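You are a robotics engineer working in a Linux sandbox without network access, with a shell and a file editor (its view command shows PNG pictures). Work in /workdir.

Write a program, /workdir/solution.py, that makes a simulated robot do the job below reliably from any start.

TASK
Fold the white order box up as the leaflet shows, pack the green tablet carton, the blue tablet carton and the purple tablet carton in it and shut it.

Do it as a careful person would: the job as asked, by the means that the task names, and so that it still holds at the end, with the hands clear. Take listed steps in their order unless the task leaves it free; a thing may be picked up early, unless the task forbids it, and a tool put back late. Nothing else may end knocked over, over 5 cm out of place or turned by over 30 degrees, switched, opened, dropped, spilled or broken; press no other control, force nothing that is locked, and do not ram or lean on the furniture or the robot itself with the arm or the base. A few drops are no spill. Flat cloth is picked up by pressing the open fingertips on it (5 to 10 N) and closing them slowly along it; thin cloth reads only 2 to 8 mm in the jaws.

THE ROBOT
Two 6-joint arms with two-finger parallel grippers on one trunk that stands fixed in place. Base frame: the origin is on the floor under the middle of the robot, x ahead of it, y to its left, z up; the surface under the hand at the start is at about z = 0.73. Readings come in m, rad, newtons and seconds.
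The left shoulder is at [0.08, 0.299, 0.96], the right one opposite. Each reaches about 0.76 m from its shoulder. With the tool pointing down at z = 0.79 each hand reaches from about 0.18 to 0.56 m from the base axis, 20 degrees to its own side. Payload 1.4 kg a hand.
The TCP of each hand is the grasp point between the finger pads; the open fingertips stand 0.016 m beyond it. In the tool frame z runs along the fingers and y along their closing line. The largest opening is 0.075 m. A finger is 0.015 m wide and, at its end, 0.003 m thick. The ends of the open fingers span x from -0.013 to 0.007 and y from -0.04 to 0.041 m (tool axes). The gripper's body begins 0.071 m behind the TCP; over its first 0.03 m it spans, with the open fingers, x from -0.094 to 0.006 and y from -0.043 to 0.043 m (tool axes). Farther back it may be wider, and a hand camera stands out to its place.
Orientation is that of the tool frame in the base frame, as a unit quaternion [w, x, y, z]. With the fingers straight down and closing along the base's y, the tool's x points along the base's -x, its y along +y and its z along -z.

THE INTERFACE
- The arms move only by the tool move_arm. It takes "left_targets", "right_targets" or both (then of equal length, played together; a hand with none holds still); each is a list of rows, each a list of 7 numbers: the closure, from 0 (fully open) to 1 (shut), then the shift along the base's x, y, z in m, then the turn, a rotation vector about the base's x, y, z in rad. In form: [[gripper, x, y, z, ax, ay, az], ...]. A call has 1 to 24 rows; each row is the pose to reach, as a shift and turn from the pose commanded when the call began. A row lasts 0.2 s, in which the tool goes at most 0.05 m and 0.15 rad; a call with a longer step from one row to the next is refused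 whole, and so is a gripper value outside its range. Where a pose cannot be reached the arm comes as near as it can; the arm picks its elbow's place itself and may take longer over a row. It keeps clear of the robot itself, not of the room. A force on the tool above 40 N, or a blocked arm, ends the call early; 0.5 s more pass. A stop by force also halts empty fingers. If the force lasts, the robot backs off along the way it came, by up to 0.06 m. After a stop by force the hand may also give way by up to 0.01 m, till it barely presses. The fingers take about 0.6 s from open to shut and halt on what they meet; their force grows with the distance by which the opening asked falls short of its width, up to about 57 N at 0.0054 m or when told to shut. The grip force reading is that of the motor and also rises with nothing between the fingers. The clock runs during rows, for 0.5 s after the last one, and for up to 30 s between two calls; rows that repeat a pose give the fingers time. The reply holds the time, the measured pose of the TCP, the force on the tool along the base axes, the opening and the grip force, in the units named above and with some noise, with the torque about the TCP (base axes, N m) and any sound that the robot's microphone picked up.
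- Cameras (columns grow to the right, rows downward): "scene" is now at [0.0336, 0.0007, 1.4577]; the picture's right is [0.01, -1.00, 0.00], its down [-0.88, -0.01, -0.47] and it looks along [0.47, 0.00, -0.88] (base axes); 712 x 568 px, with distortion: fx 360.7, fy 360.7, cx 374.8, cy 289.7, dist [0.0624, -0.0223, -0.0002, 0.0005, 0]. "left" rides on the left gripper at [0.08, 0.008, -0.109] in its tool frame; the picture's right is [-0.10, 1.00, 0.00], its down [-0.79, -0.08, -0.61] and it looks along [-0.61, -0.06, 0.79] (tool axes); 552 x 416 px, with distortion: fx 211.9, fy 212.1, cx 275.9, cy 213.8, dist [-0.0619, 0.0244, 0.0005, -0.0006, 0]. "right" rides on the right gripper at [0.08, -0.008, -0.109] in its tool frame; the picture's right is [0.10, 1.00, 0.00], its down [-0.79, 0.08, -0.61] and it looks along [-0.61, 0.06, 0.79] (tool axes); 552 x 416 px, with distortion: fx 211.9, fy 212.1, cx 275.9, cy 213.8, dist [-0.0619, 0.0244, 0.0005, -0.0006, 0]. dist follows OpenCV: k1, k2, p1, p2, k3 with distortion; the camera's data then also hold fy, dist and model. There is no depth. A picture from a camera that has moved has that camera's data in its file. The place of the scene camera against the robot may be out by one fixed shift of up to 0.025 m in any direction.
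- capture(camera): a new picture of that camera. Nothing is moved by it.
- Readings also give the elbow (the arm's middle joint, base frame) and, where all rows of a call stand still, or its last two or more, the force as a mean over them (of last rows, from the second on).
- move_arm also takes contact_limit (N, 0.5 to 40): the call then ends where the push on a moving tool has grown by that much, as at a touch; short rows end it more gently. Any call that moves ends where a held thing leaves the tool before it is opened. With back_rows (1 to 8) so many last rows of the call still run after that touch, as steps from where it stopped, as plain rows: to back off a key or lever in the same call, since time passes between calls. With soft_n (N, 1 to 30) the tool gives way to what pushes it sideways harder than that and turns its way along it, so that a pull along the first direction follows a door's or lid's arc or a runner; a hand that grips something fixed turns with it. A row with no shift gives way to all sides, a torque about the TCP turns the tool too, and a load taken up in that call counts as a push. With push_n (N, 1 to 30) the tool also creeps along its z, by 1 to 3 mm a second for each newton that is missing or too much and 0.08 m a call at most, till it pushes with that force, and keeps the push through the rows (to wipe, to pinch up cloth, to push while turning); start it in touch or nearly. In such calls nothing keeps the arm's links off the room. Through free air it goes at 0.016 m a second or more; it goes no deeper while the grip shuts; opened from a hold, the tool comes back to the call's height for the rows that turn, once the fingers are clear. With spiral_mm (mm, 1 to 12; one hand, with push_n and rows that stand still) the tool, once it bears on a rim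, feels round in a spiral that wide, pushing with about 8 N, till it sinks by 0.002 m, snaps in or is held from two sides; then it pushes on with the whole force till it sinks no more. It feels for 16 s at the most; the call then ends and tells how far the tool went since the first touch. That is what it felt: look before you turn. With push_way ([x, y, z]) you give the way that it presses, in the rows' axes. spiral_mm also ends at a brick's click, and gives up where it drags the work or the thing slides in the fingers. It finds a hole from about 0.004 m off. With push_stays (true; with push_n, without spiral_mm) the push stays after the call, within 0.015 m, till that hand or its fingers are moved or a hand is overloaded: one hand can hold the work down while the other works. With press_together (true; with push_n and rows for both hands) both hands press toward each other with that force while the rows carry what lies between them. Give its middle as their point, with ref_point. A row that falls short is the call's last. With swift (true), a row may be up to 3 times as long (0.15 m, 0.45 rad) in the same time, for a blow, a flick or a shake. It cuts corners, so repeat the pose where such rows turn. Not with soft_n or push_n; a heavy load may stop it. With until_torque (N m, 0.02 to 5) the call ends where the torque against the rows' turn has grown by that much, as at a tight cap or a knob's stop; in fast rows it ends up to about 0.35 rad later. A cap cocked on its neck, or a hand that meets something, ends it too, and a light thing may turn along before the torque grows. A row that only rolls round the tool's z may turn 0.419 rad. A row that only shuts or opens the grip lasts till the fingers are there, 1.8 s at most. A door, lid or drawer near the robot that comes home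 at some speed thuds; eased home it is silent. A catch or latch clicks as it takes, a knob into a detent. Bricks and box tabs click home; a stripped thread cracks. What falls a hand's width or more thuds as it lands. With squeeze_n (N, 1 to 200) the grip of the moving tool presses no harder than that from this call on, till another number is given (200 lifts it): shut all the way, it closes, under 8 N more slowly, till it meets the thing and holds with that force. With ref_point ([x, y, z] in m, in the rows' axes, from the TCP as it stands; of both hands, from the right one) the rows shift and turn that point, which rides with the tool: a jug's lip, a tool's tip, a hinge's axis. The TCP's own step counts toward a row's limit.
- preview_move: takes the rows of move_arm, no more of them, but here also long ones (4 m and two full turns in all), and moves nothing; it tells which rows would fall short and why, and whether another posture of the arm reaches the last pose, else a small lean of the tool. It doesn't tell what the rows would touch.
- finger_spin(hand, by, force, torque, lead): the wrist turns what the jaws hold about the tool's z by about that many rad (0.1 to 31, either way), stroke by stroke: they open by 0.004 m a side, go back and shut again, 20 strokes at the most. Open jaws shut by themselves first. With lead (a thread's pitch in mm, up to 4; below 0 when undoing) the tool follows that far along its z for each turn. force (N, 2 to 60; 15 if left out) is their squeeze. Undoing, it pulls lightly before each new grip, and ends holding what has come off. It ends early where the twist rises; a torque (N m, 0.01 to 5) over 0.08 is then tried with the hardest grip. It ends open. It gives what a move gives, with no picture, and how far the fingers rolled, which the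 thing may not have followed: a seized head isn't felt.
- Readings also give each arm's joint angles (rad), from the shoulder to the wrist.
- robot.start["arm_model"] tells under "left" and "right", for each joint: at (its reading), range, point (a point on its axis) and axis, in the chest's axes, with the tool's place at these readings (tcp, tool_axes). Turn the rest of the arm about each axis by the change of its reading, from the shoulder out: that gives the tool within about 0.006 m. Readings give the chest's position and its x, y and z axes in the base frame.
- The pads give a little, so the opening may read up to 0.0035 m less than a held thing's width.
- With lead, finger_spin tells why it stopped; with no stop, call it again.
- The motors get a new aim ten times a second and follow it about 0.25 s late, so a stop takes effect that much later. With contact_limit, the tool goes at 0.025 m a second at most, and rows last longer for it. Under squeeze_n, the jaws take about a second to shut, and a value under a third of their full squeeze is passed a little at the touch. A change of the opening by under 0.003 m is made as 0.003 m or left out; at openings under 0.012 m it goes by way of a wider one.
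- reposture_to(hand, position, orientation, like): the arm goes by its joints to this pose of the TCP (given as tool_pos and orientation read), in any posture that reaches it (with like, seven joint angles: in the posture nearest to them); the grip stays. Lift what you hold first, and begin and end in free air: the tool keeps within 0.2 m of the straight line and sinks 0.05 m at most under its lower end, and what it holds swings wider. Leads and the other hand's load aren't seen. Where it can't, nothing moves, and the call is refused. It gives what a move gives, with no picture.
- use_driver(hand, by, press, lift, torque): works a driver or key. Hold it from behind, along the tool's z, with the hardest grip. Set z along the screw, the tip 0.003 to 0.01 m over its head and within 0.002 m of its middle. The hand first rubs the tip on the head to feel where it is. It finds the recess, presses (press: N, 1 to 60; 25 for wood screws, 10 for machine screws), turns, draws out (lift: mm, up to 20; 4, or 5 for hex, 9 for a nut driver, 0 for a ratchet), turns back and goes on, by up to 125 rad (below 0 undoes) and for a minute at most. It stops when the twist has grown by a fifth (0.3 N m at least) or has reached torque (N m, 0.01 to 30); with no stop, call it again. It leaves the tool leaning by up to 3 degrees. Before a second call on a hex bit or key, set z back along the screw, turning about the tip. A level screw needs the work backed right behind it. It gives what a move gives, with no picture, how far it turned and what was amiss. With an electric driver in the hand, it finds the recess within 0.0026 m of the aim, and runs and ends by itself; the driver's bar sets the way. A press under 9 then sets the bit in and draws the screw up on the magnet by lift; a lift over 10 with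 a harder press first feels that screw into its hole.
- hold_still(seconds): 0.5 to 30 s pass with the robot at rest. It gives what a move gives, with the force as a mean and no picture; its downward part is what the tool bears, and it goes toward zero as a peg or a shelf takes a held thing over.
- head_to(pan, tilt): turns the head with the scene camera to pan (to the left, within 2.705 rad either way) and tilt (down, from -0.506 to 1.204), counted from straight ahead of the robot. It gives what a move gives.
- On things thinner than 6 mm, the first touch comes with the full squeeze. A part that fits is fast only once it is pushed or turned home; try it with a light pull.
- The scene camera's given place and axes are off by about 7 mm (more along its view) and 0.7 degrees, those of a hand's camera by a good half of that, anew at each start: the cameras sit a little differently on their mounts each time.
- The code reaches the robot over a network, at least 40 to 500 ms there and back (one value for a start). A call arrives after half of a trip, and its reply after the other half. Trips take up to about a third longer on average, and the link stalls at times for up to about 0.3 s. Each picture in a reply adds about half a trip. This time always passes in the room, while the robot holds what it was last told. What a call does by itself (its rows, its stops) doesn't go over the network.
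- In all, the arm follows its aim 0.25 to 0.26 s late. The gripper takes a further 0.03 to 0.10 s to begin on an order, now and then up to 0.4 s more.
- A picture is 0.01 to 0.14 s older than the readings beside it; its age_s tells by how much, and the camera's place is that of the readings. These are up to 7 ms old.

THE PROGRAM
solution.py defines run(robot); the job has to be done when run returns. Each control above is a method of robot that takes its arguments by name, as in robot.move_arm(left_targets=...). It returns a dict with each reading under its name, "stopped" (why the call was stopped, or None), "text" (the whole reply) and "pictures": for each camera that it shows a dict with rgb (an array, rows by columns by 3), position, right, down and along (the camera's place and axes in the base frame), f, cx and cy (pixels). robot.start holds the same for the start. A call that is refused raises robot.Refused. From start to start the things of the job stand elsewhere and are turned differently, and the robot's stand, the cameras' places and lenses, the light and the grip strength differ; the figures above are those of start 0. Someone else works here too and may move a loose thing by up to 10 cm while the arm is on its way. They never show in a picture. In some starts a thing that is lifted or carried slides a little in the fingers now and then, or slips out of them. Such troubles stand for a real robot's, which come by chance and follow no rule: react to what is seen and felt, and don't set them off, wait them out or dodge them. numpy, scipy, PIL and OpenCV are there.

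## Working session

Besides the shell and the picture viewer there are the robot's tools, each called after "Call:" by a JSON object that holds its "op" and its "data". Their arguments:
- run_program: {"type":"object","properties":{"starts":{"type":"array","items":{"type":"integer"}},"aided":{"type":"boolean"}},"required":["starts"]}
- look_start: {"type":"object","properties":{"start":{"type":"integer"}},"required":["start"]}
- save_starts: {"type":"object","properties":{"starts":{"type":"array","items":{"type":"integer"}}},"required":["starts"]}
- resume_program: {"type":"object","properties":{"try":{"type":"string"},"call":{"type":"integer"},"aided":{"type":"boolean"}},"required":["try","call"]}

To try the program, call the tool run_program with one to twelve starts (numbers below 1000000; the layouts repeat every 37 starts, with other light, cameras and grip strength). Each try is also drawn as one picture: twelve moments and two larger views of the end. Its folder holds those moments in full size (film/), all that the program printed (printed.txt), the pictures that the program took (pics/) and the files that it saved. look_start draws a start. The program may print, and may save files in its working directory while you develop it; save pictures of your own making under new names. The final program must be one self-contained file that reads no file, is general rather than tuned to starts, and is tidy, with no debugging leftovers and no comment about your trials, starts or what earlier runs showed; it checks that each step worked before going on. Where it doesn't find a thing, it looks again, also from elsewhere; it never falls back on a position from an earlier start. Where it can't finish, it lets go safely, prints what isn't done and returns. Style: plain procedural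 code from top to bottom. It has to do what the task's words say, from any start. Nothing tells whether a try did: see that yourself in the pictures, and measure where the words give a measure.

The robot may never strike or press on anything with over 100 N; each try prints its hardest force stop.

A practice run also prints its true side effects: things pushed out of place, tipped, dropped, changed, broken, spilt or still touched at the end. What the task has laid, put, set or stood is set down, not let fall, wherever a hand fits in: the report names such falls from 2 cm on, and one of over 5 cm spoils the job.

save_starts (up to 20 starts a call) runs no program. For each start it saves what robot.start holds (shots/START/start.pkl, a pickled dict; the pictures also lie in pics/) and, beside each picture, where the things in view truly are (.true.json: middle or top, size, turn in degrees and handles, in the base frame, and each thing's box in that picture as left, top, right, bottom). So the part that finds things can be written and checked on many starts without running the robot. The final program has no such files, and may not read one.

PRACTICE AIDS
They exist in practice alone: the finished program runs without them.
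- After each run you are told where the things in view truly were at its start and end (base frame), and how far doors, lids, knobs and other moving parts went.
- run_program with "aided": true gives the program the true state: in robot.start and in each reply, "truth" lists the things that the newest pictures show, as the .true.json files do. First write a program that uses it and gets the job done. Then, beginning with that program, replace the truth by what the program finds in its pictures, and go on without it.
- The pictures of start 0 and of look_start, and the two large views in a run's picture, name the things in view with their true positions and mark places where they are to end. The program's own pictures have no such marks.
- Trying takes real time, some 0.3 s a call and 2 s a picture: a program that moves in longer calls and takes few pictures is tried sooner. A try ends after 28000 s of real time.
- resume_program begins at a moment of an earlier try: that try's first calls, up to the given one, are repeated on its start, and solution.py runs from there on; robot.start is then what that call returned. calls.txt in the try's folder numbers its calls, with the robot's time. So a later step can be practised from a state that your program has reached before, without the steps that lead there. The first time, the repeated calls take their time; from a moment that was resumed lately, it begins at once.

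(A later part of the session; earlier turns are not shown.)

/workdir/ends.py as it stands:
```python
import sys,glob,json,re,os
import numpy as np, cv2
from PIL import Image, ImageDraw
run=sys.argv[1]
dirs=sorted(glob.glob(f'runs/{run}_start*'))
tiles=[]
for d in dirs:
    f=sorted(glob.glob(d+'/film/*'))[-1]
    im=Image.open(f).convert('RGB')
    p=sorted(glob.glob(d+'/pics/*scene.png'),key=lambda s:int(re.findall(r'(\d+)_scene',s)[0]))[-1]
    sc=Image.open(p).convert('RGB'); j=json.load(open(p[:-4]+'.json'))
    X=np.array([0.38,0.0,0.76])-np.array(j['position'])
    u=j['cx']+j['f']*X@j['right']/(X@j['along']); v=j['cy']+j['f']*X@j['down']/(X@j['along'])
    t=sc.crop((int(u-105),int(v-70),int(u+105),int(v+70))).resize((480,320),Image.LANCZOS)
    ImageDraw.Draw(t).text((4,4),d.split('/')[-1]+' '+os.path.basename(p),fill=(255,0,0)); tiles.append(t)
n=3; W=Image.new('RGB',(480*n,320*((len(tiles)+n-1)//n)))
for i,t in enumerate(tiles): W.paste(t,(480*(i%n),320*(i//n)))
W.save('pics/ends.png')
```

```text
truly, at the start (base frame, m): white order box middle [0.435, -0.032, 0.731], turned -105.0 degrees; green tablet carton middle [0.646, 0.105, 0.738], turned 33.0 degrees; white order box inside top [0.437, -0.032, 0.733], turned -105.0 degrees; blue tablet carton middle [0.542, 0.142, 0.738], turned 168.0 degrees; purple tablet carton middle [0.471, -0.395, 0.738], turned -82.0 degrees; white order box left front ear middle [0.387, 0.092, 0.731], turned to -0.0 degrees (shut 90.0, open 0.0); white order box right front ear middle [0.331, -0.114, 0.731], turned to -0.0 degrees (shut 90.0, open 0.0); white order box left side middle [0.464, 0.071, 0.731], turned to 0.0 degrees (shut 90.0, open 0.0); white order box right side middle [0.407, -0.135, 0.731], turned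 to 0.0 degrees (shut 90.0, open 0.0); white order box inner wall middle [0.315, 0.001, 0.731], turned to -0.0 degrees (shut 90.0, open 0.0); white order box wall top middle [0.338, -0.005, 0.731], turned to -0.0 degrees (shut 90.0, open 0.0); white order box front wall middle [0.361, -0.012, 0.731], turned to -0.0 degrees (shut 90.0, open 0.0); white order box left back ear middle [0.537, 0.051, 0.731], turned to 0.0 degrees (shut 90.0, open 0.0); white order box right back ear middle [0.481, -0.155, 0.731], turned to 0.0 degrees (shut 90.0, open 0.0); white order box back wall middle [0.51, -0.052, 0.731], turned to -0.0 degrees (shut 90.0, open 0.0); white order box left lid wing middle [0.607, 0.022, 0.731], turned to 0.0 degrees (shut 90.0, open 0.0)
truly, at the end (base frame, m): white order box middle [0.393, -0.087, 0.731], turned 167.0 degrees; green tablet carton middle [0.389, -0.092, 0.741], turned 77.0 degrees; white order box inside top [0.393, -0.089, 0.733], turned 167.0 degrees; blue tablet carton middle [0.341, -0.076, 0.741], turned 77.0 degrees; purple tablet carton middle [0.44, -0.108, 0.741], turned 77.0 degrees; grooved post middle [0.493, -0.524, 0.794], turned -90.0 degrees; grooved post middle [0.493, -0.58, 0.794], turned -90.0 degrees; grooved post middle [0.493, -0.636, 0.794], turned -90.0 degrees
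truly, parts that move: white order box left front ear turns from 90 (shut) to 0 (open) degrees: -0 at the start, -19.5 to 172 on the way, 89.5 at the end; white order box right front ear turns from 90 (shut) to 0 (open) degrees: -0 at the start, -16.7 to 172 on the way, 89.5 at the end; white order box left side turns from 90 (shut) to 0 (open) degrees: 0 at the start, 0 to 142.8 on the way, 90.5 at the end; white order box right side turns from 90 (shut) to 0 (open) degrees: 0 at the start, 0 to 141.8 on the way, 89.8 at the end; white order box inner wall turns from 90 (shut) to 0 (open) degrees: -0 at the start, -2.7 to 110.1 on the way, 97.1 at the end; white order box wall top turns from 90 (shut) to 0 (open) degrees: -0 at the start, -0 to 96.6 on the way, 81.8 at the end; white order box front wall turns from 90 (shut) to 0 (open) degrees: -0 at the start, -0.3 to 90.6 on the way, 89.3 at the end; white order box left back ear turns from 90 (shut) to 0 (open) degrees: 0 at the start, -19.4 to 172 on the way, 88.3 at the end
The box is folded, packed and shut.

start 5007: the program ran to its end; ended at 1113 s after 663 calls; force stops 0; side effects: none; picture: runs/098_start5007/film.png
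truly, at the start (base frame, m): white order box middle [0.389, 0.05, 0.731], turned -115.0 degrees; green tablet carton middle [0.354, 0.259, 0.738], turned 77.0 degrees; white order box inside top [0.39, 0.049, 0.733], turned -115.0 degrees; blue tablet carton middle [0.561, 0.239, 0.738], turned 109.0 degrees; purple tablet carton middle [0.525, -0.199, 0.738], turned -86.0 degrees; white order box right side middle [0.343, -0.047, 0.731], turned to 0.0 degrees (shut 90.0, open 0.0); white order box right front ear middle [0.272, -0.013, 0.731], turned to -0.0 degrees (shut 90.0, open 0.0); white order box right back ear middle [0.412, -0.079, 0.731], turned to 0.0 degrees (shut 90.0, open 0.0); white order box right lid wing middle [0.485, -0.103, 0.731], turned to 0.0 degrees (shut 90.0, open 0.0); white order box front wall middle [0.319, 0.083, 0.731], turned to -0.0 degrees (shut 90.0, open 0.0); white order box left front ear middle [0.363, 0.18, 0.731], turned to -0.0 degrees (shut 90.0, open 0.0); white order box back wall middle [0.459, 0.017, 0.731], turned to -0.0 degrees (shut 90.0, open 0.0); white order box wall top middle [0.297, 0.093, 0.731], turned to -0.0 degrees (shut 90.0, open 0.0); white order box inner wall middle [0.276, 0.103, 0.731], turned to -0.0 degrees (shut 90.0, open 0.0); white order box left side middle [0.435, 0.147, 0.731], turned to 0.0 degrees (shut 90.0, open 0.0); white order box lid middle [0.524, -0.014, 0.731], turned to -0.0 degrees (shut 90.0, open 0.0)
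truly, at the end (base frame, m): white order box middle [0.374, 0.058, 0.731], turned 7.0 degrees; green tablet carton middle [0.371, 0.062, 0.741], turned 97.0 degrees; white order box inside top [0.374, 0.06, 0.733], turned 7.0 degrees; blue tablet carton middle [0.318, 0.054, 0.741], turned -82.0 degrees; purple tablet carton middle [0.423, 0.067, 0.741], turned -84.0 degrees; grooved post middle [0.443, -0.486, 0.794], turned -90.0 degrees; grooved post middle [0.443, -0.43, 0.794], turned -90.0 degrees; grooved post middle [0.443, -0.374, 0.794], turned -90.0 degrees; peg board middle [0.443, -0.43, 0.744], turned -90.0 degrees
truly, parts that move: white order box right side turns from 90 (shut) to 0 (open) degrees: 0 at the start, 0 to 144.2 on the way, 89.8 at the end; white order box right front ear turns from 90 (shut) to 0 (open) degrees: -0 at the start, -23.1 to 172 on the way, 89.5 at the end; white order box right back ear turns from 90 (shut) to 0 (open) degrees: 0 at the start, -23.1 to 172 on the way, 87.8 at the end; white order box right lid wing turns from 90 (shut) to 0 (open) degrees: 0 at the start, 0 to 170.7 on the way, 94.5 at the end; white order box front wall turns from 90 (shut) to 0 (open) degrees: -0 at the start, -0.2 to 90.7 on the way, 89.3 at the end; white order box left front ear turns from 90 (shut) to 0 (open) degrees: -0 at the start, -27.9 to 170.9 on the way, 89.5 at the end; white order box back wall turns from 90 (shut) to 0 (open) degrees: -0 at the start, -0.4 to 90.7 on the way, 87.1 at the end; white order box wall top turns from 90 (shut) to 0 (open) degrees: -0 at the start, -0 to 102.8 on the way, 89.9 at the end
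The box is folded, packed and shut.

start 5010: the program ran to its end; ended at 1300 s after 673 calls; force stops 0; side effects: none; picture: runs/098_start5010/film.png
truly, at the start (base frame, m): white order box middle [0.378, -0.134, 0.731], turned -22.0 degrees; green tablet carton middle [0.292, 0.143, 0.738], turned 137.0 degrees; white order box inside top [0.378, -0.132, 0.733], turned -22.0 degrees; blue tablet carton middle [0.591, 0.115, 0.738], turned 101.0 degrees; purple tablet carton middle [0.437, -0.378, 0.738], turned -48.0 degrees; white order box wall top middle [0.34, -0.228, 0.731], turned to -0.0 degrees (shut 90.0, open 0.0); white order box inner wall middle [0.331, -0.249, 0.731], turned to 0.0 degrees (shut 90.0, open 0.0); white order box front wall middle [0.349, -0.205, 0.731], turned to -0.0 degrees (shut 90.0, open 0.0); white order box left lid wing middle [0.344, 0.043, 0.731], turned to 0.0 degrees (shut 90.0, open 0.0); white order box left front ear middle [0.249, -0.167, 0.731], turned to -0.0 degrees (shut 90.0, open 0.0); white order box left back ear middle [0.307, -0.023, 0.731], turned to 0.0 degrees (shut 90.0, open 0.0); white order box lid middle [0.433, 0.005, 0.731], turned to -0.0 degrees (shut 90.0, open 0.0); white order box lid flap middle [0.458, 0.068, 0.731], turned to 0.0 degrees (shut 90.0, open 0.0); white order box right front ear middle [0.448, -0.247, 0.731], turned to -0.0 degrees (shut 90.0, open 0.0); white order box left side middle [0.278, -0.094, 0.731], turned to 0.0 degrees (shut 90.0, open 0.0); white order box back wall middle [0.406, -0.062, 0.731], turned to -0.0 degrees (shut 90.0, open 0.0)
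truly, at the end (base frame, m): white order box middle [0.364, -0.035, 0.731], turned 177.0 degrees; green tablet carton middle [0.364, -0.044, 0.741], turned 86.0 degrees; white order box inside top [0.364, -0.037, 0.733], turned 177.0 degrees; blue tablet carton middle [0.415, -0.045, 0.741], turned -93.0 degrees; purple tablet carton middle [0.312, -0.037, 0.741], turned -94.0 degrees; grooved post middle [0.393, -0.53, 0.794], turned -90.0 degrees; grooved post middle [0.393, -0.474, 0.794], turned -90.0 degrees; grooved post middle [0.393, -0.586, 0.794], turned -90.0 degrees; peg board middle [0.393, -0.53, 0.744], turned -90.0 degrees; battery middle [0.503, -0.523, 0.755], turned -90.0 degrees
truly, parts that move: white order box wall top turns from 90 (shut) to 0 (open) degrees: -0 at the start, -0 to 100.7 on the way, 84.4 at the end; white order box inner wall turns from 90 (shut) to 0 (open) degrees: 0 at the start, -2.2 to 110.2 on the way, 95.6 at the end; white order box front wall turns from 90 (shut) to 0 (open) degrees: -0 at the start, -0.6 to 90.7 on the way, 89.4 at the end; white order box left lid wing turns from 90 (shut) to 0 (open) degrees: 0 at the start, 0 to 172 on the way, 97 at the end; white order box left front ear turns from 90 (shut) to 0 (open) degrees: -0 at the start, -28.9 to 172 on the way, 89.5 at the end; white order box left back ear turns from 90 (shut) to 0 (open) degrees: 0 at the start, -28.9 to 171.8 on the way, 91 at the end; white order box lid turns from 90 (shut) to 0 (open) degrees: -0 at the start, -5.4 to 95 on the way, 94.8 at the end; white order box lid flap turns from 90 (shut) to 0 (open) degrees: 0 at the start, 0 to 110 on the way, 83.4 at the end
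The box is folded, packed and shut.

start 5013: the program ran to its end; ended at 1159 s after 671 calls; force stops 1, the hardest at 40 N; side effects: none; picture: runs/098_start5013/film.png
truly, at the start (base frame, m): white order box middle [0.412, -0.106, 0.731], turned -68.0 degrees; green tablet carton middle [0.33, 0.171, 0.738], turned 90.0 degrees; white order box inside top [0.414, -0.105, 0.733], turned -68.0 degrees; blue tablet carton middle [0.63, 0.114, 0.738], turned 70.0 degrees; purple tablet carton middle [0.575, -0.28, 0.738], turned -159.0 degrees; white order box front wall middle [0.34, -0.135, 0.731], turned to -0.0 degrees (shut 90.0, open 0.0); white order box wall top middle [0.318, -0.144, 0.731], turned to -0.0 degrees (shut 90.0, open 0.0); white order box inner wall middle [0.297, -0.153, 0.731], turned to 0.0 degrees (shut 90.0, open 0.0); white order box right front ear middle [0.379, -0.235, 0.731], turned to -0.0 degrees (shut 90.0, open 0.0); white order box right side middle [0.453, -0.205, 0.731], turned to 0.0 degrees (shut 90.0, open 0.0); white order box left front ear middle [0.298, -0.037, 0.731], turned to -0.0 degrees (shut 90.0, open 0.0); white order box back wall middle [0.483, -0.077, 0.731], turned to -0.0 degrees (shut 90.0, open 0.0); white order box left side middle [0.371, -0.007, 0.731], turned to 0.0 degrees (shut 90.0, open 0.0); white order box right back ear middle [0.523, -0.176, 0.731], turned to 0.0 degrees (shut 90.0, open 0.0); white order box left back ear middle [0.442, 0.022, 0.731], turned to 0.0 degrees (shut 90.0, open 0.0); white order box lid middle [0.55, -0.05, 0.731], turned to -0.0 degrees (shut 90.0, open 0.0)
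truly, at the end (base frame, m): white order box middle [0.37, 0.066, 0.731], turned -2.0 degrees; green tablet carton middle [0.369, 0.073, 0.741], turned 88.0 degrees; white order box inside top [0.37, 0.068, 0.733], turned -2.0 degrees; blue tablet carton middle [0.318, 0.074, 0.741], turned -92.0 degrees; purple tablet carton middle [0.419, 0.064, 0.741], turned -91.0 degrees; grooved post middle [0.443, -0.53, 0.794], turned -90.0 degrees; grooved post middle [0.443, -0.474, 0.794], turned -90.0 degrees; grooved post middle [0.443, -0.586, 0.794], turned -90.0 degrees; peg board middle [0.443, -0.53, 0.744], turned -90.0 degrees
truly, parts that move: white order box front wall turns from 90 (shut) to 0 (open) degrees: -0 at the start, -0.3 to 90.8 on the way, 89.3 at the end; white order box wall top turns from 90 (shut) to 0 (open) degrees: -0 at the start, -0 to 98.5 on the way, 92.3 at the end; white order box inner wall turns from 90 (shut) to 0 (open) degrees: 0 at the start, -2.1 to 110.6 on the way, 87.4 at the end; white order box right front ear turns from 90 (shut) to 0 (open) degrees: -0 at the start, -27.9 to 166.8 on the way, 89.5 at the end; white order box right side turns from 90 (shut) to 0 (open) degrees: 0 at the start, 0 to 146.4 on the way, 90.3 at the end; white order box left front ear turns from 90 (shut) to 0 (open) degrees: -0 at the start, -26.1 to 172 on the way, 89.5 at the end; white order box back wall turns from 90 (shut) to 0 (open) degrees: -0 at the start, -0.5 to 90.7 on the way, 86.9 at the end; white order box left side turns from 90 (shut) to 0 (open) degrees: 0 at the start, 0 to 145.3 on the way, 89.8 at the end
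The box is folded, packed and shut.

start 5016: the program ran to its end; ended at 1280 s after 658 calls; force stops 0; side effects: none; picture: runs/098_start5016/film.png
truly, at the start (base frame, m): white order box middle [0.461, -0.092, 0.731], turned -115.0 degrees; green tablet carton middle [0.355, 0.124, 0.738], turned 163.0 degrees; white order box inside top [0.462, -0.093, 0.733], turned -115.0 degrees; blue tablet carton middle [0.621, 0.14, 0.738], turned 153.0 degrees; purple tablet carton middle [0.482, -0.347, 0.738], turned 0.0 degrees; white order box left front ear middle [0.434, 0.038, 0.731], turned to -0.0 degrees (shut 90.0, open 0.0); white order box right front ear middle [0.345, -0.157, 0.731], turned to -0.0 degrees (shut 90.0, open 0.0); white order box inner wall middle [0.348, -0.04, 0.731], turned to 0.0 degrees (shut 90.0, open 0.0); white order box wall top middle [0.369, -0.05, 0.731], turned to -0.0 degrees (shut 90.0, open 0.0); white order box left side middle [0.506, 0.005, 0.731], turned to 0.0 degrees (shut 90.0, open 0.0); white order box right side middle [0.416, -0.19, 0.731], turned to 0.0 degrees (shut 90.0, open 0.0); white order box front wall middle [0.391, -0.06, 0.731], turned to -0.0 degrees (shut 90.0, open 0.0); white order box right back ear middle [0.486, -0.221, 0.731], turned to 0.0 degrees (shut 90.0, open 0.0); white order box left back ear middle [0.575, -0.027, 0.731], turned to 0.0 degrees (shut 90.0, open 0.0); white order box back wall middle [0.531, -0.124, 0.731], turned to -0.0 degrees (shut 90.0, open 0.0); white order box right lid wing middle [0.559, -0.243, 0.731], turned to 0.0 degrees (shut 90.0, open 0.0)
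truly, at the end (base frame, m): white order box middle [0.363, 0.074, 0.731], turned -1.0 degrees; green tablet carton middle [0.366, 0.082, 0.741], turned -91.0 degrees; white order box inside top [0.363, 0.076, 0.733], turned -1.0 degrees; blue tablet carton middle [0.417, 0.08, 0.741], turned -91.0 degrees; purple tablet carton middle [0.311, 0.085, 0.741], turned -92.0 degrees; grooved post middle [0.443, -0.53, 0.794], turned -90.0 degrees; grooved post middle [0.443, -0.474, 0.794], turned -90.0 degrees; grooved post middle [0.443, -0.586, 0.794], turned -90.0 degrees; peg board middle [0.443, -0.53, 0.744], turned -90.0 degrees
truly, parts that move: white order box left front ear turns from 90 (shut) to 0 (open) degrees: -0 at the start, -14.2 to 170.8 on the way, 89.5 at the end; white order box right front ear turns from 90 (shut) to 0 (open) degrees: -0 at the start, -27.9 to 172 on the way, 89.5 at the end; white order box inner wall turns from 90 (shut) to 0 (open) degrees: 0 at the start, -1.8 to 110.8 on the way, 94.9 at the end; white order box wall top turns from 90 (shut) to 0 (open) degrees: -0 at the start, -0 to 98.6 on the way, 84 at the end; white order box left side turns from 90 (shut) to 0 (open) degrees: 0 at the start, 0 to 141.9 on the way, 89.8 at the end; white order box right side turns from 90 (shut) to 0 (open) degrees: 0 at the start, 0 to 146.2 on the way, 90.2 at the end; white order box front wall turns from 90 (shut) to 0 (open) degrees: -0 at the start, -0.2 to 90.7 on the way, 89.3 at the end; white order box right back ear turns from 90 (shut) to 0 (open) degrees: 0 at the start, -27.9 to 168.3 on the way, 86 at the end
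The box is folded, packed and shut.

start 5019: the program ran to its end; ended at 1318 s after 714 calls; force stops 0; side effects: none; picture: runs/098_start5019/film.png
truly, at the start (base frame, m): white order box middle [0.463, 0.182, 0.731], turned -114.0 degrees; green tablet carton middle [0.32, 0.338, 0.738], turned 13.0 degrees; white order box inside top [0.465, 0.181, 0.733], turned -114.0 degrees; blue tablet carton middle [0.564, 0.359, 0.738], turned -140.0 degrees; purple tablet carton middle [0.401, -0.086, 0.738], turned 168.0 degrees; white order box inner wall middle [0.349, 0.231, 0.731], turned to 0.0 degrees (shut 90.0, open 0.0); white order box wall top middle [0.37, 0.222, 0.731], turned to -0.0 degrees (shut 90.0, open 0.0); white order box front wall middle [0.392, 0.212, 0.731], turned to -0.0 degrees (shut 90.0, open 0.0); white order box right front ear middle [0.348, 0.115, 0.731], turned to -0.0 degrees (shut 90.0, open 0.0); white order box left front ear middle [0.434, 0.311, 0.731], turned to -0.0 degrees (shut 90.0, open 0.0); white order box right side middle [0.42, 0.083, 0.731], turned to 0.0 degrees (shut 90.0, open 0.0); white order box left side middle [0.506, 0.28, 0.731], turned to 0.0 degrees (shut 90.0, open 0.0); white order box right back ear middle [0.491, 0.053, 0.731], turned to 0.0 degrees (shut 90.0, open 0.0); white order box back wall middle [0.534, 0.151, 0.731], turned to -0.0 degrees (shut 90.0, open 0.0); white order box left back ear middle [0.576, 0.249, 0.731], turned to 0.0 degrees (shut 90.0, open 0.0); white order box right lid wing middle [0.563, 0.032, 0.731], turned to 0.0 degrees (shut 90.0, open 0.0)
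truly, at the end (base frame, m): white order box middle [0.392, 0.099, 0.731], turned 10.0 degrees; green tablet carton middle [0.393, 0.108, 0.741], turned -78.0 degrees; white order box inside top [0.392, 0.101, 0.733], turned 10.0 degrees; blue tablet carton middle [0.442, 0.117, 0.741], turned -80.0 degrees; purple tablet carton middle [0.347, 0.098, 0.741], turned 101.0 degrees; grooved post middle [0.443, -0.436, 0.794], turned -90.0 degrees; grooved post middle [0.443, -0.38, 0.794], turned -90.0 degrees; grooved post middle [0.443, -0.324, 0.794], turned -90.0 degrees; peg board middle [0.443, -0.38, 0.744], turned -90.0 degrees
truly, parts that move: white order box inner wall turns from 90 (shut) to 0 (open) degrees: 0 at the start, -2.2 to 110.5 on the way, 90.8 at the end; white order box wall top turns from 90 (shut) to 0 (open) degrees: -0 at the start, -0 to 98.5 on the way, 89.6 at the end; white order box front wall turns from 90 (shut) to 0 (open) degrees: -0 at the start, -0.6 to 90.8 on the way, 89.3 at the end; white order box right front ear turns from 90 (shut) to 0 (open) degrees: -0 at the start, -25.5 to 172 on the way, 89.5 at the end; white order box left front ear turns from 90 (shut) to 0 (open) degrees: -0 at the start, -27.7 to 163.6 on the way, 89.5 at the end; white order box right side turns from 90 (shut) to 0 (open) degrees: 0 at the start, 0 to 145.1 on the way, 89.8 at the end; white order box left side turns from 90 (shut) to 0 (open) degrees: 0 at the start, 0 to 145.9 on the way, 90 at the end; white order box right back ear turns from 90 (shut) to 0 (open) degrees: 0 at the start, -25.5 to 172 on the way, 87.6 at the end
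The box is folded, packed and shut.

start 5022: the program ran to its end; ended at 1303 s after 754 calls; force stops 0; side effects: none; picture: runs/098_start5022/film.png
truly, at the start (base frame, m): white order box middle [0.487, -0.029, 0.731], turned -143.0 degrees; green tablet carton middle [0.365, 0.276, 0.738], turned 53.0 degrees; white order box inside top [0.488, -0.03, 0.733], turned -143.0 degrees; blue tablet carton middle [0.5, 0.249, 0.738], turned 116.0 degrees; purple tablet carton middle [0.399, -0.289, 0.738], turned 19.0 degrees; white order box right front ear middle [0.354, -0.03, 0.731], turned to -0.0 degrees (shut 90.0, open 0.0); white order box right side middle [0.401, -0.093, 0.731], turned to 0.0 degrees (shut 90.0, open 0.0); white order box right back ear middle [0.448, -0.154, 0.731], turned to 0.0 degrees (shut 90.0, open 0.0); white order box front wall middle [0.44, 0.033, 0.731], turned to -0.0 degrees (shut 90.0, open 0.0); white order box wall top middle [0.426, 0.052, 0.731], turned to -0.0 degrees (shut 90.0, open 0.0); white order box inner wall middle [0.412, 0.071, 0.731], turned to 0.0 degrees (shut 90.0, open 0.0); white order box right lid wing middle [0.501, -0.208, 0.731], turned to 0.0 degrees (shut 90.0, open 0.0); white order box back wall middle [0.534, -0.09, 0.731], turned to -0.0 degrees (shut 90.0, open 0.0); white order box lid middle [0.577, -0.148, 0.731], turned to -0.0 degrees (shut 90.0, open 0.0); grooved post middle [0.493, -0.374, 0.794], turned -90.0 degrees; white order box left front ear middle [0.525, 0.099, 0.731], turned to -0.0 degrees (shut 90.0, open 0.0)
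truly, at the end (base frame, m): white order box middle [0.379, 0.07, 0.731], turned -2.0 degrees; green tablet carton middle [0.375, 0.076, 0.741], turned 88.0 degrees; white order box inside top [0.379, 0.072, 0.733], turned -2.0 degrees; blue tablet carton middle [0.324, 0.082, 0.741], turned -93.0 degrees; purple tablet carton middle [0.428, 0.076, 0.741], turned 85.0 degrees; grooved post middle [0.493, -0.486, 0.794], turned -90.0 degrees; grooved post middle [0.493, -0.43, 0.794], turned -90.0 degrees; grooved post middle [0.493, -0.374, 0.794], turned -90.0 degrees
truly, parts that move: white order box right front ear turns from 90 (shut) to 0 (open) degrees: -0 at the start, -23.3 to 172 on the way, 89.5 at the end; white order box right side turns from 90 (shut) to 0 (open) degrees: 0 at the start, 0 to 145.1 on the way, 89.8 at the end; white order box right back ear turns from 90 (shut) to 0 (open) degrees: 0 at the start, -23.3 to 172 on the way, 87.3 at the end; white order box front wall turns from 90 (shut) to 0 (open) degrees: -0 at the start, -0.4 to 90.6 on the way, 89.3 at the end; white order box wall top turns from 90 (shut) to 0 (open) degrees: -0 at the start, -0 to 103.4 on the way, 92.3 at the end; white order box inner wall turns from 90 (shut) to 0 (open) degrees: 0 at the start, -2.8 to 111 on the way, 87.2 at the end; white order box right lid wing turns from 90 (shut) to 0 (open) degrees: 0 at the start, 0 to 171.4 on the way, 95.9 at the end; white order box back wall turns from 90 (shut) to 0 (open) degrees: -0 at the start, -0.4 to 90.7 on the way, 86.9 at the end
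The box is folded, packed and shut.

start 5025: the program ran to its end; ended at 1233 s after 717 calls; force stops 0; side effects: none; picture: runs/098_start5025/film.png
truly, at the start (base frame, m): white order box middle [0.401, 0.017, 0.731], turned -57.0 degrees; green tablet carton middle [0.299, 0.197, 0.738], turned 34.0 degrees; white order box inside top [0.402, 0.018, 0.733], turned -57.0 degrees; blue tablet carton middle [0.505, 0.242, 0.738], turned 2.0 degrees; purple tablet carton middle [0.294, -0.316, 0.738], turned 157.0 degrees; white order box left back ear middle [0.407, 0.149, 0.731], turned to 0.0 degrees (shut 90.0, open 0.0); white order box left side middle [0.342, 0.107, 0.731], turned to 0.0 degrees (shut 90.0, open 0.0); white order box left lid wing middle [0.475, 0.181, 0.731], turned to 0.0 degrees (shut 90.0, open 0.0); white order box left front ear middle [0.276, 0.064, 0.731], turned to -0.0 degrees (shut 90.0, open 0.0); white order box back wall middle [0.465, 0.06, 0.731], turned to -0.0 degrees (shut 90.0, open 0.0); white order box inner wall middle [0.296, -0.05, 0.731], turned to 0.0 degrees (shut 90.0, open 0.0); white order box lid middle [0.526, 0.099, 0.731], turned to -0.0 degrees (shut 90.0, open 0.0); white order box wall top middle [0.316, -0.038, 0.731], turned to -0.0 degrees (shut 90.0, open 0.0); white order box front wall middle [0.336, -0.025, 0.731], turned to -0.0 degrees (shut 90.0, open 0.0); white order box right front ear middle [0.393, -0.115, 0.731], turned to -0.0 degrees (shut 90.0, open 0.0); white order box lid flap middle [0.582, 0.136, 0.731], turned to 0.0 degrees (shut 90.0, open 0.0)
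truly, at the end (base frame, m): white order box middle [0.384, 0.083, 0.731], turned 10.0 degrees; green tablet carton middle [0.38, 0.089, 0.741], turned -80.0 degrees; white order box inside top [0.384, 0.085, 0.733], turned 10.0 degrees; blue tablet carton middle [0.33, 0.083, 0.741], turned 100.0 degrees; purple tablet carton middle [0.428, 0.097, 0.741], turned -80.0 degrees; grooved post middle [0.393, -0.53, 0.794], turned -90.0 degrees; grooved post middle [0.393, -0.474, 0.794], turned -90.0 degrees; grooved post middle [0.393, -0.586, 0.794], turned -90.0 degrees; peg board middle [0.393, -0.53, 0.744], turned -90.0 degrees; battery middle [0.503, -0.523, 0.755], turned -90.0 degrees
truly, parts that move: white order box left back ear turns from 90 (shut) to 0 (open) degrees: 0 at the start, -30.7 to 172 on the way, 90.1 at the end; white order box left side turns from 90 (shut) to 0 (open) degrees: 0 at the start, 0 to 147.1 on the way, 89.8 at the end; white order box left lid wing turns from 90 (shut) to 0 (open) degrees: 0 at the start, 0 to 170.8 on the way, 89.7 at the end; white order box left front ear turns from 90 (shut) to 0 (open) degrees: -0 at the start, -30.8 to 172 on the way, 89.5 at the end; white order box back wall turns from 90 (shut) to 0 (open) degrees: -0 at the start, -0.4 to 90.7 on the way, 87.1 at the end; white order box inner wall turns from 90 (shut) to 0 (open) degrees: 0 at the start, -2.1 to 110 on the way, 89.6 at the end; white order box lid turns from 90 (shut) to 0 (open) degrees: -0 at the start, -4.6 to 96.1 on the way, 96.1 at the end; white order box wall top turns from 90 (shut) to 0 (open) degrees: -0 at the start, -0 to 98.5 on the way, 90.8 at the end
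The box is folded, packed and shut.

start 5028: the program ran to its end; ended at 1114 s after 670 calls; force stops 0; side effects: none; picture: runs/098_start5028/film.png
truly, at the start (base frame, m): white order box middle [0.409, 0.128, 0.731], turned -149.0 degrees; green tablet carton middle [0.282, 0.284, 0.738], turned -149.0 degrees; white order box inside top [0.41, 0.127, 0.733], turned -149.0 degrees; blue tablet carton middle [0.479, 0.304, 0.738], turned -9.0 degrees; purple tablet carton middle [0.432, -0.164, 0.738], turned -58.0 degrees; white order box right back ear middle [0.358, 0.007, 0.731], turned to 0.0 degrees (shut 90.0, open 0.0); white order box right side middle [0.318, 0.073, 0.731], turned to 0.0 degrees (shut 90.0, open 0.0); white order box right lid wing middle [0.405, -0.051, 0.731], turned to 0.0 degrees (shut 90.0, open 0.0); white order box inner wall middle [0.345, 0.235, 0.731], turned to 0.0 degrees (shut 90.0, open 0.0); white order box right front ear middle [0.277, 0.14, 0.731], turned to -0.0 degrees (shut 90.0, open 0.0); white order box wall top middle [0.357, 0.215, 0.731], turned to -0.0 degrees (shut 90.0, open 0.0); white order box front wall middle [0.369, 0.194, 0.731], turned to -0.0 degrees (shut 90.0, open 0.0); white order box back wall middle [0.449, 0.062, 0.731], turned to -0.0 degrees (shut 90.0, open 0.0); white order box lid middle [0.487, 0.001, 0.731], turned to -0.0 degrees (shut 90.0, open 0.0); white order box left front ear middle [0.46, 0.251, 0.731], turned to -0.0 degrees (shut 90.0, open 0.0); white order box lid flap middle [0.522, -0.057, 0.731], turned to 0.0 degrees (shut 90.0, open 0.0)
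truly, at the end (base frame, m): white order box middle [0.364, 0.047, 0.731], turned -9.0 degrees; green tablet carton middle [0.366, 0.054, 0.741], turned 78.0 degrees; white order box inside top [0.364, 0.049, 0.733], turned -9.0 degrees; blue tablet carton middle [0.417, 0.04, 0.741], turned 80.0 degrees; purple tablet carton middle [0.318, 0.064, 0.741], turned 79.0 degrees; grooved post middle [0.393, -0.486, 0.794], turned -90.0 degrees; grooved post middle [0.393, -0.43, 0.794], turned -90.0 degrees; grooved post middle [0.393, -0.374, 0.794], turned -90.0 degrees; peg board middle [0.393, -0.43, 0.744], turned -90.0 degrees; battery middle [0.503, -0.485, 0.755], turned -90.0 degrees
truly, parts that move: white order box right back ear turns from 90 (shut) to 0 (open) degrees: 0 at the start, -27.7 to 167.7 on the way, 85.3 at the end; white order box right side turns from 90 (shut) to 0 (open) degrees: 0 at the start, -0.1 to 145.9 on the way, 89.8 at the end; white order box right lid wing turns from 90 (shut) to 0 (open) degrees: 0 at the start, 0 to 172 on the way, 96.8 at the end; white order box inner wall turns from 90 (shut) to 0 (open) degrees: 0 at the start, -1.1 to 109.9 on the way, 87.9 at the end; white order box right front ear turns from 90 (shut) to 0 (open) degrees: -0 at the start, -27.8 to 172 on the way, 89.5 at the end; white order box wall top turns from 90 (shut) to 0 (open) degrees: -0 at the start, -0 to 97.9 on the way, 92.1 at the end; white order box front wall turns from 90 (shut) to 0 (open) degrees: -0 at the start, -0.3 to 90.7 on the way, 89.3 at the end; white order box back wall turns from 90 (shut) to 0 (open) degrees: -0 at the start, -0.2 to 90.7 on the way, 87.1 at the end
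The box is folded, packed and shut.
```

```bash
cd /workdir && python3 ends.py 098 && ls runs | tail -15 && cmp solution.py old/v098/solution_final.py && echo same
```

```text
097_start304
097_start341
097_start378
098_start267
098_start415
098_start5001
098_start5004
098_start5007
098_start5010
098_start5013
098_start5016
098_start5019
098_start5022
098_start5025
098_start5028
same
```

View /workdir/pics/ends.png

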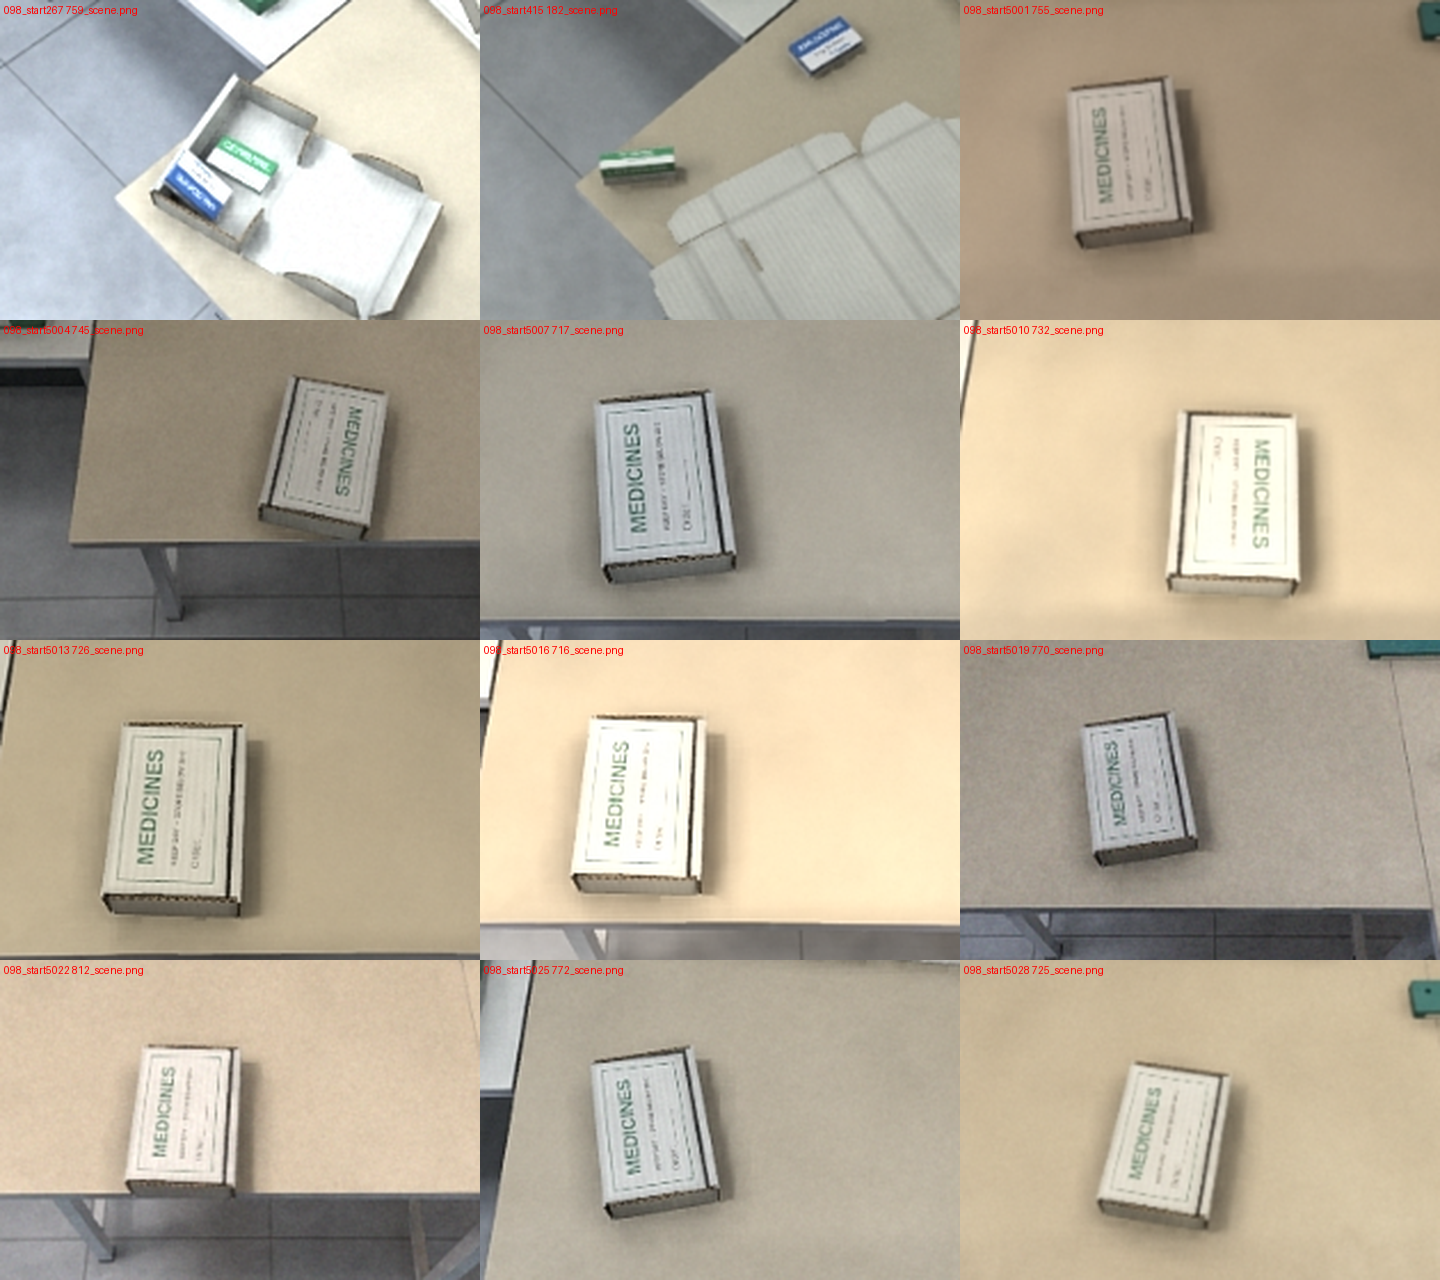

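```bash
cd /workdir && ls runs/098_start415 runs/098_start415/film; ls runs/098_start415/pics | wc -l; cat runs/098_start415/printed.txt; echo; cat runs/098_start267/printed.txt; cat c6.py 2>/dev/null | head -5; ls
```

```text
runs/098_start415:
calls.txt
film
film.png
pics
printed.txt
solution.py

runs/098_start415/film:
00_0s.png
01_26s.png
02_68s.png
03_97s.png
04_134s.png
05_163s.png
06_214s.png
07_252s.png
08_311s.png
09_362s.png
10_441s.png
11_469s.png
76
Not finished: the green carton couldn't be moved. The box is not shut and holds 0 of the 3 cartons.

Not finished: the blue carton couldn't be moved. The box is not shut and holds 1 of the 3 cartons.
# ---------------------------------------------------------------- handling the cartons

STATION = np.array([0.39, 0])      # about where both hands can work on the box
PLACES_INSIDE = (0, -50, 50)

__pycache__
an.py
an1.py
an2.py
c1.py
c2.py
c3.py
c4.py
c5.py
c6.py
camdata.pkl
dev.py
e.py
e1.py
ed.py
ends.py
fe.py
fin.py
geo.py
l2.sh
lagdata.pkl
lg.sh
lib2.py
lint.py
m1.py
m2.py
m3.py
m4.py
m5.py
m_x.py
mk.py
mock.py
mp.py
o1.txt
o2.txt
old
ops3.py
p1.py
p2.py
p3.py
p4.py
p5.py
pics
rg.py
runs
sh.py
shots
sm.sh
solution.py
start0
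t1.py
t10.py
t11.py
t12.py
t13.py
t14.py
t15.py
t2.py
t3.py
t4.py
t5.py
t6.py
t7.py
t8.py
t9.py
tb.py
tc.py
tcam.out
tcam.py
tcam2.py
tcam3.py
tcam4.py
tcar.py
tdrag.py
tdraw.py
te.py
texp.py
texp2.py
texp3.py
texp4.py
tg.py
th.py
tk.py
tl.py
tl2.py
tl3.py
tl4.py
tl5.py
tl6.py
tl7.py
tl8.py
tlag.py
tlid.py
tmap.py
to.py
top.py
tq.py
ts.py
ts2.py
ts3.py
ts4.py
ts5.py
ts6.py
tside.py
tside2.py
tv1.py
tw.py
tz.py
vis.py
vt.py
x1.py
x2.py
xa.py
xb.py
xc.py
xd.py
xe.py
xf.py
```

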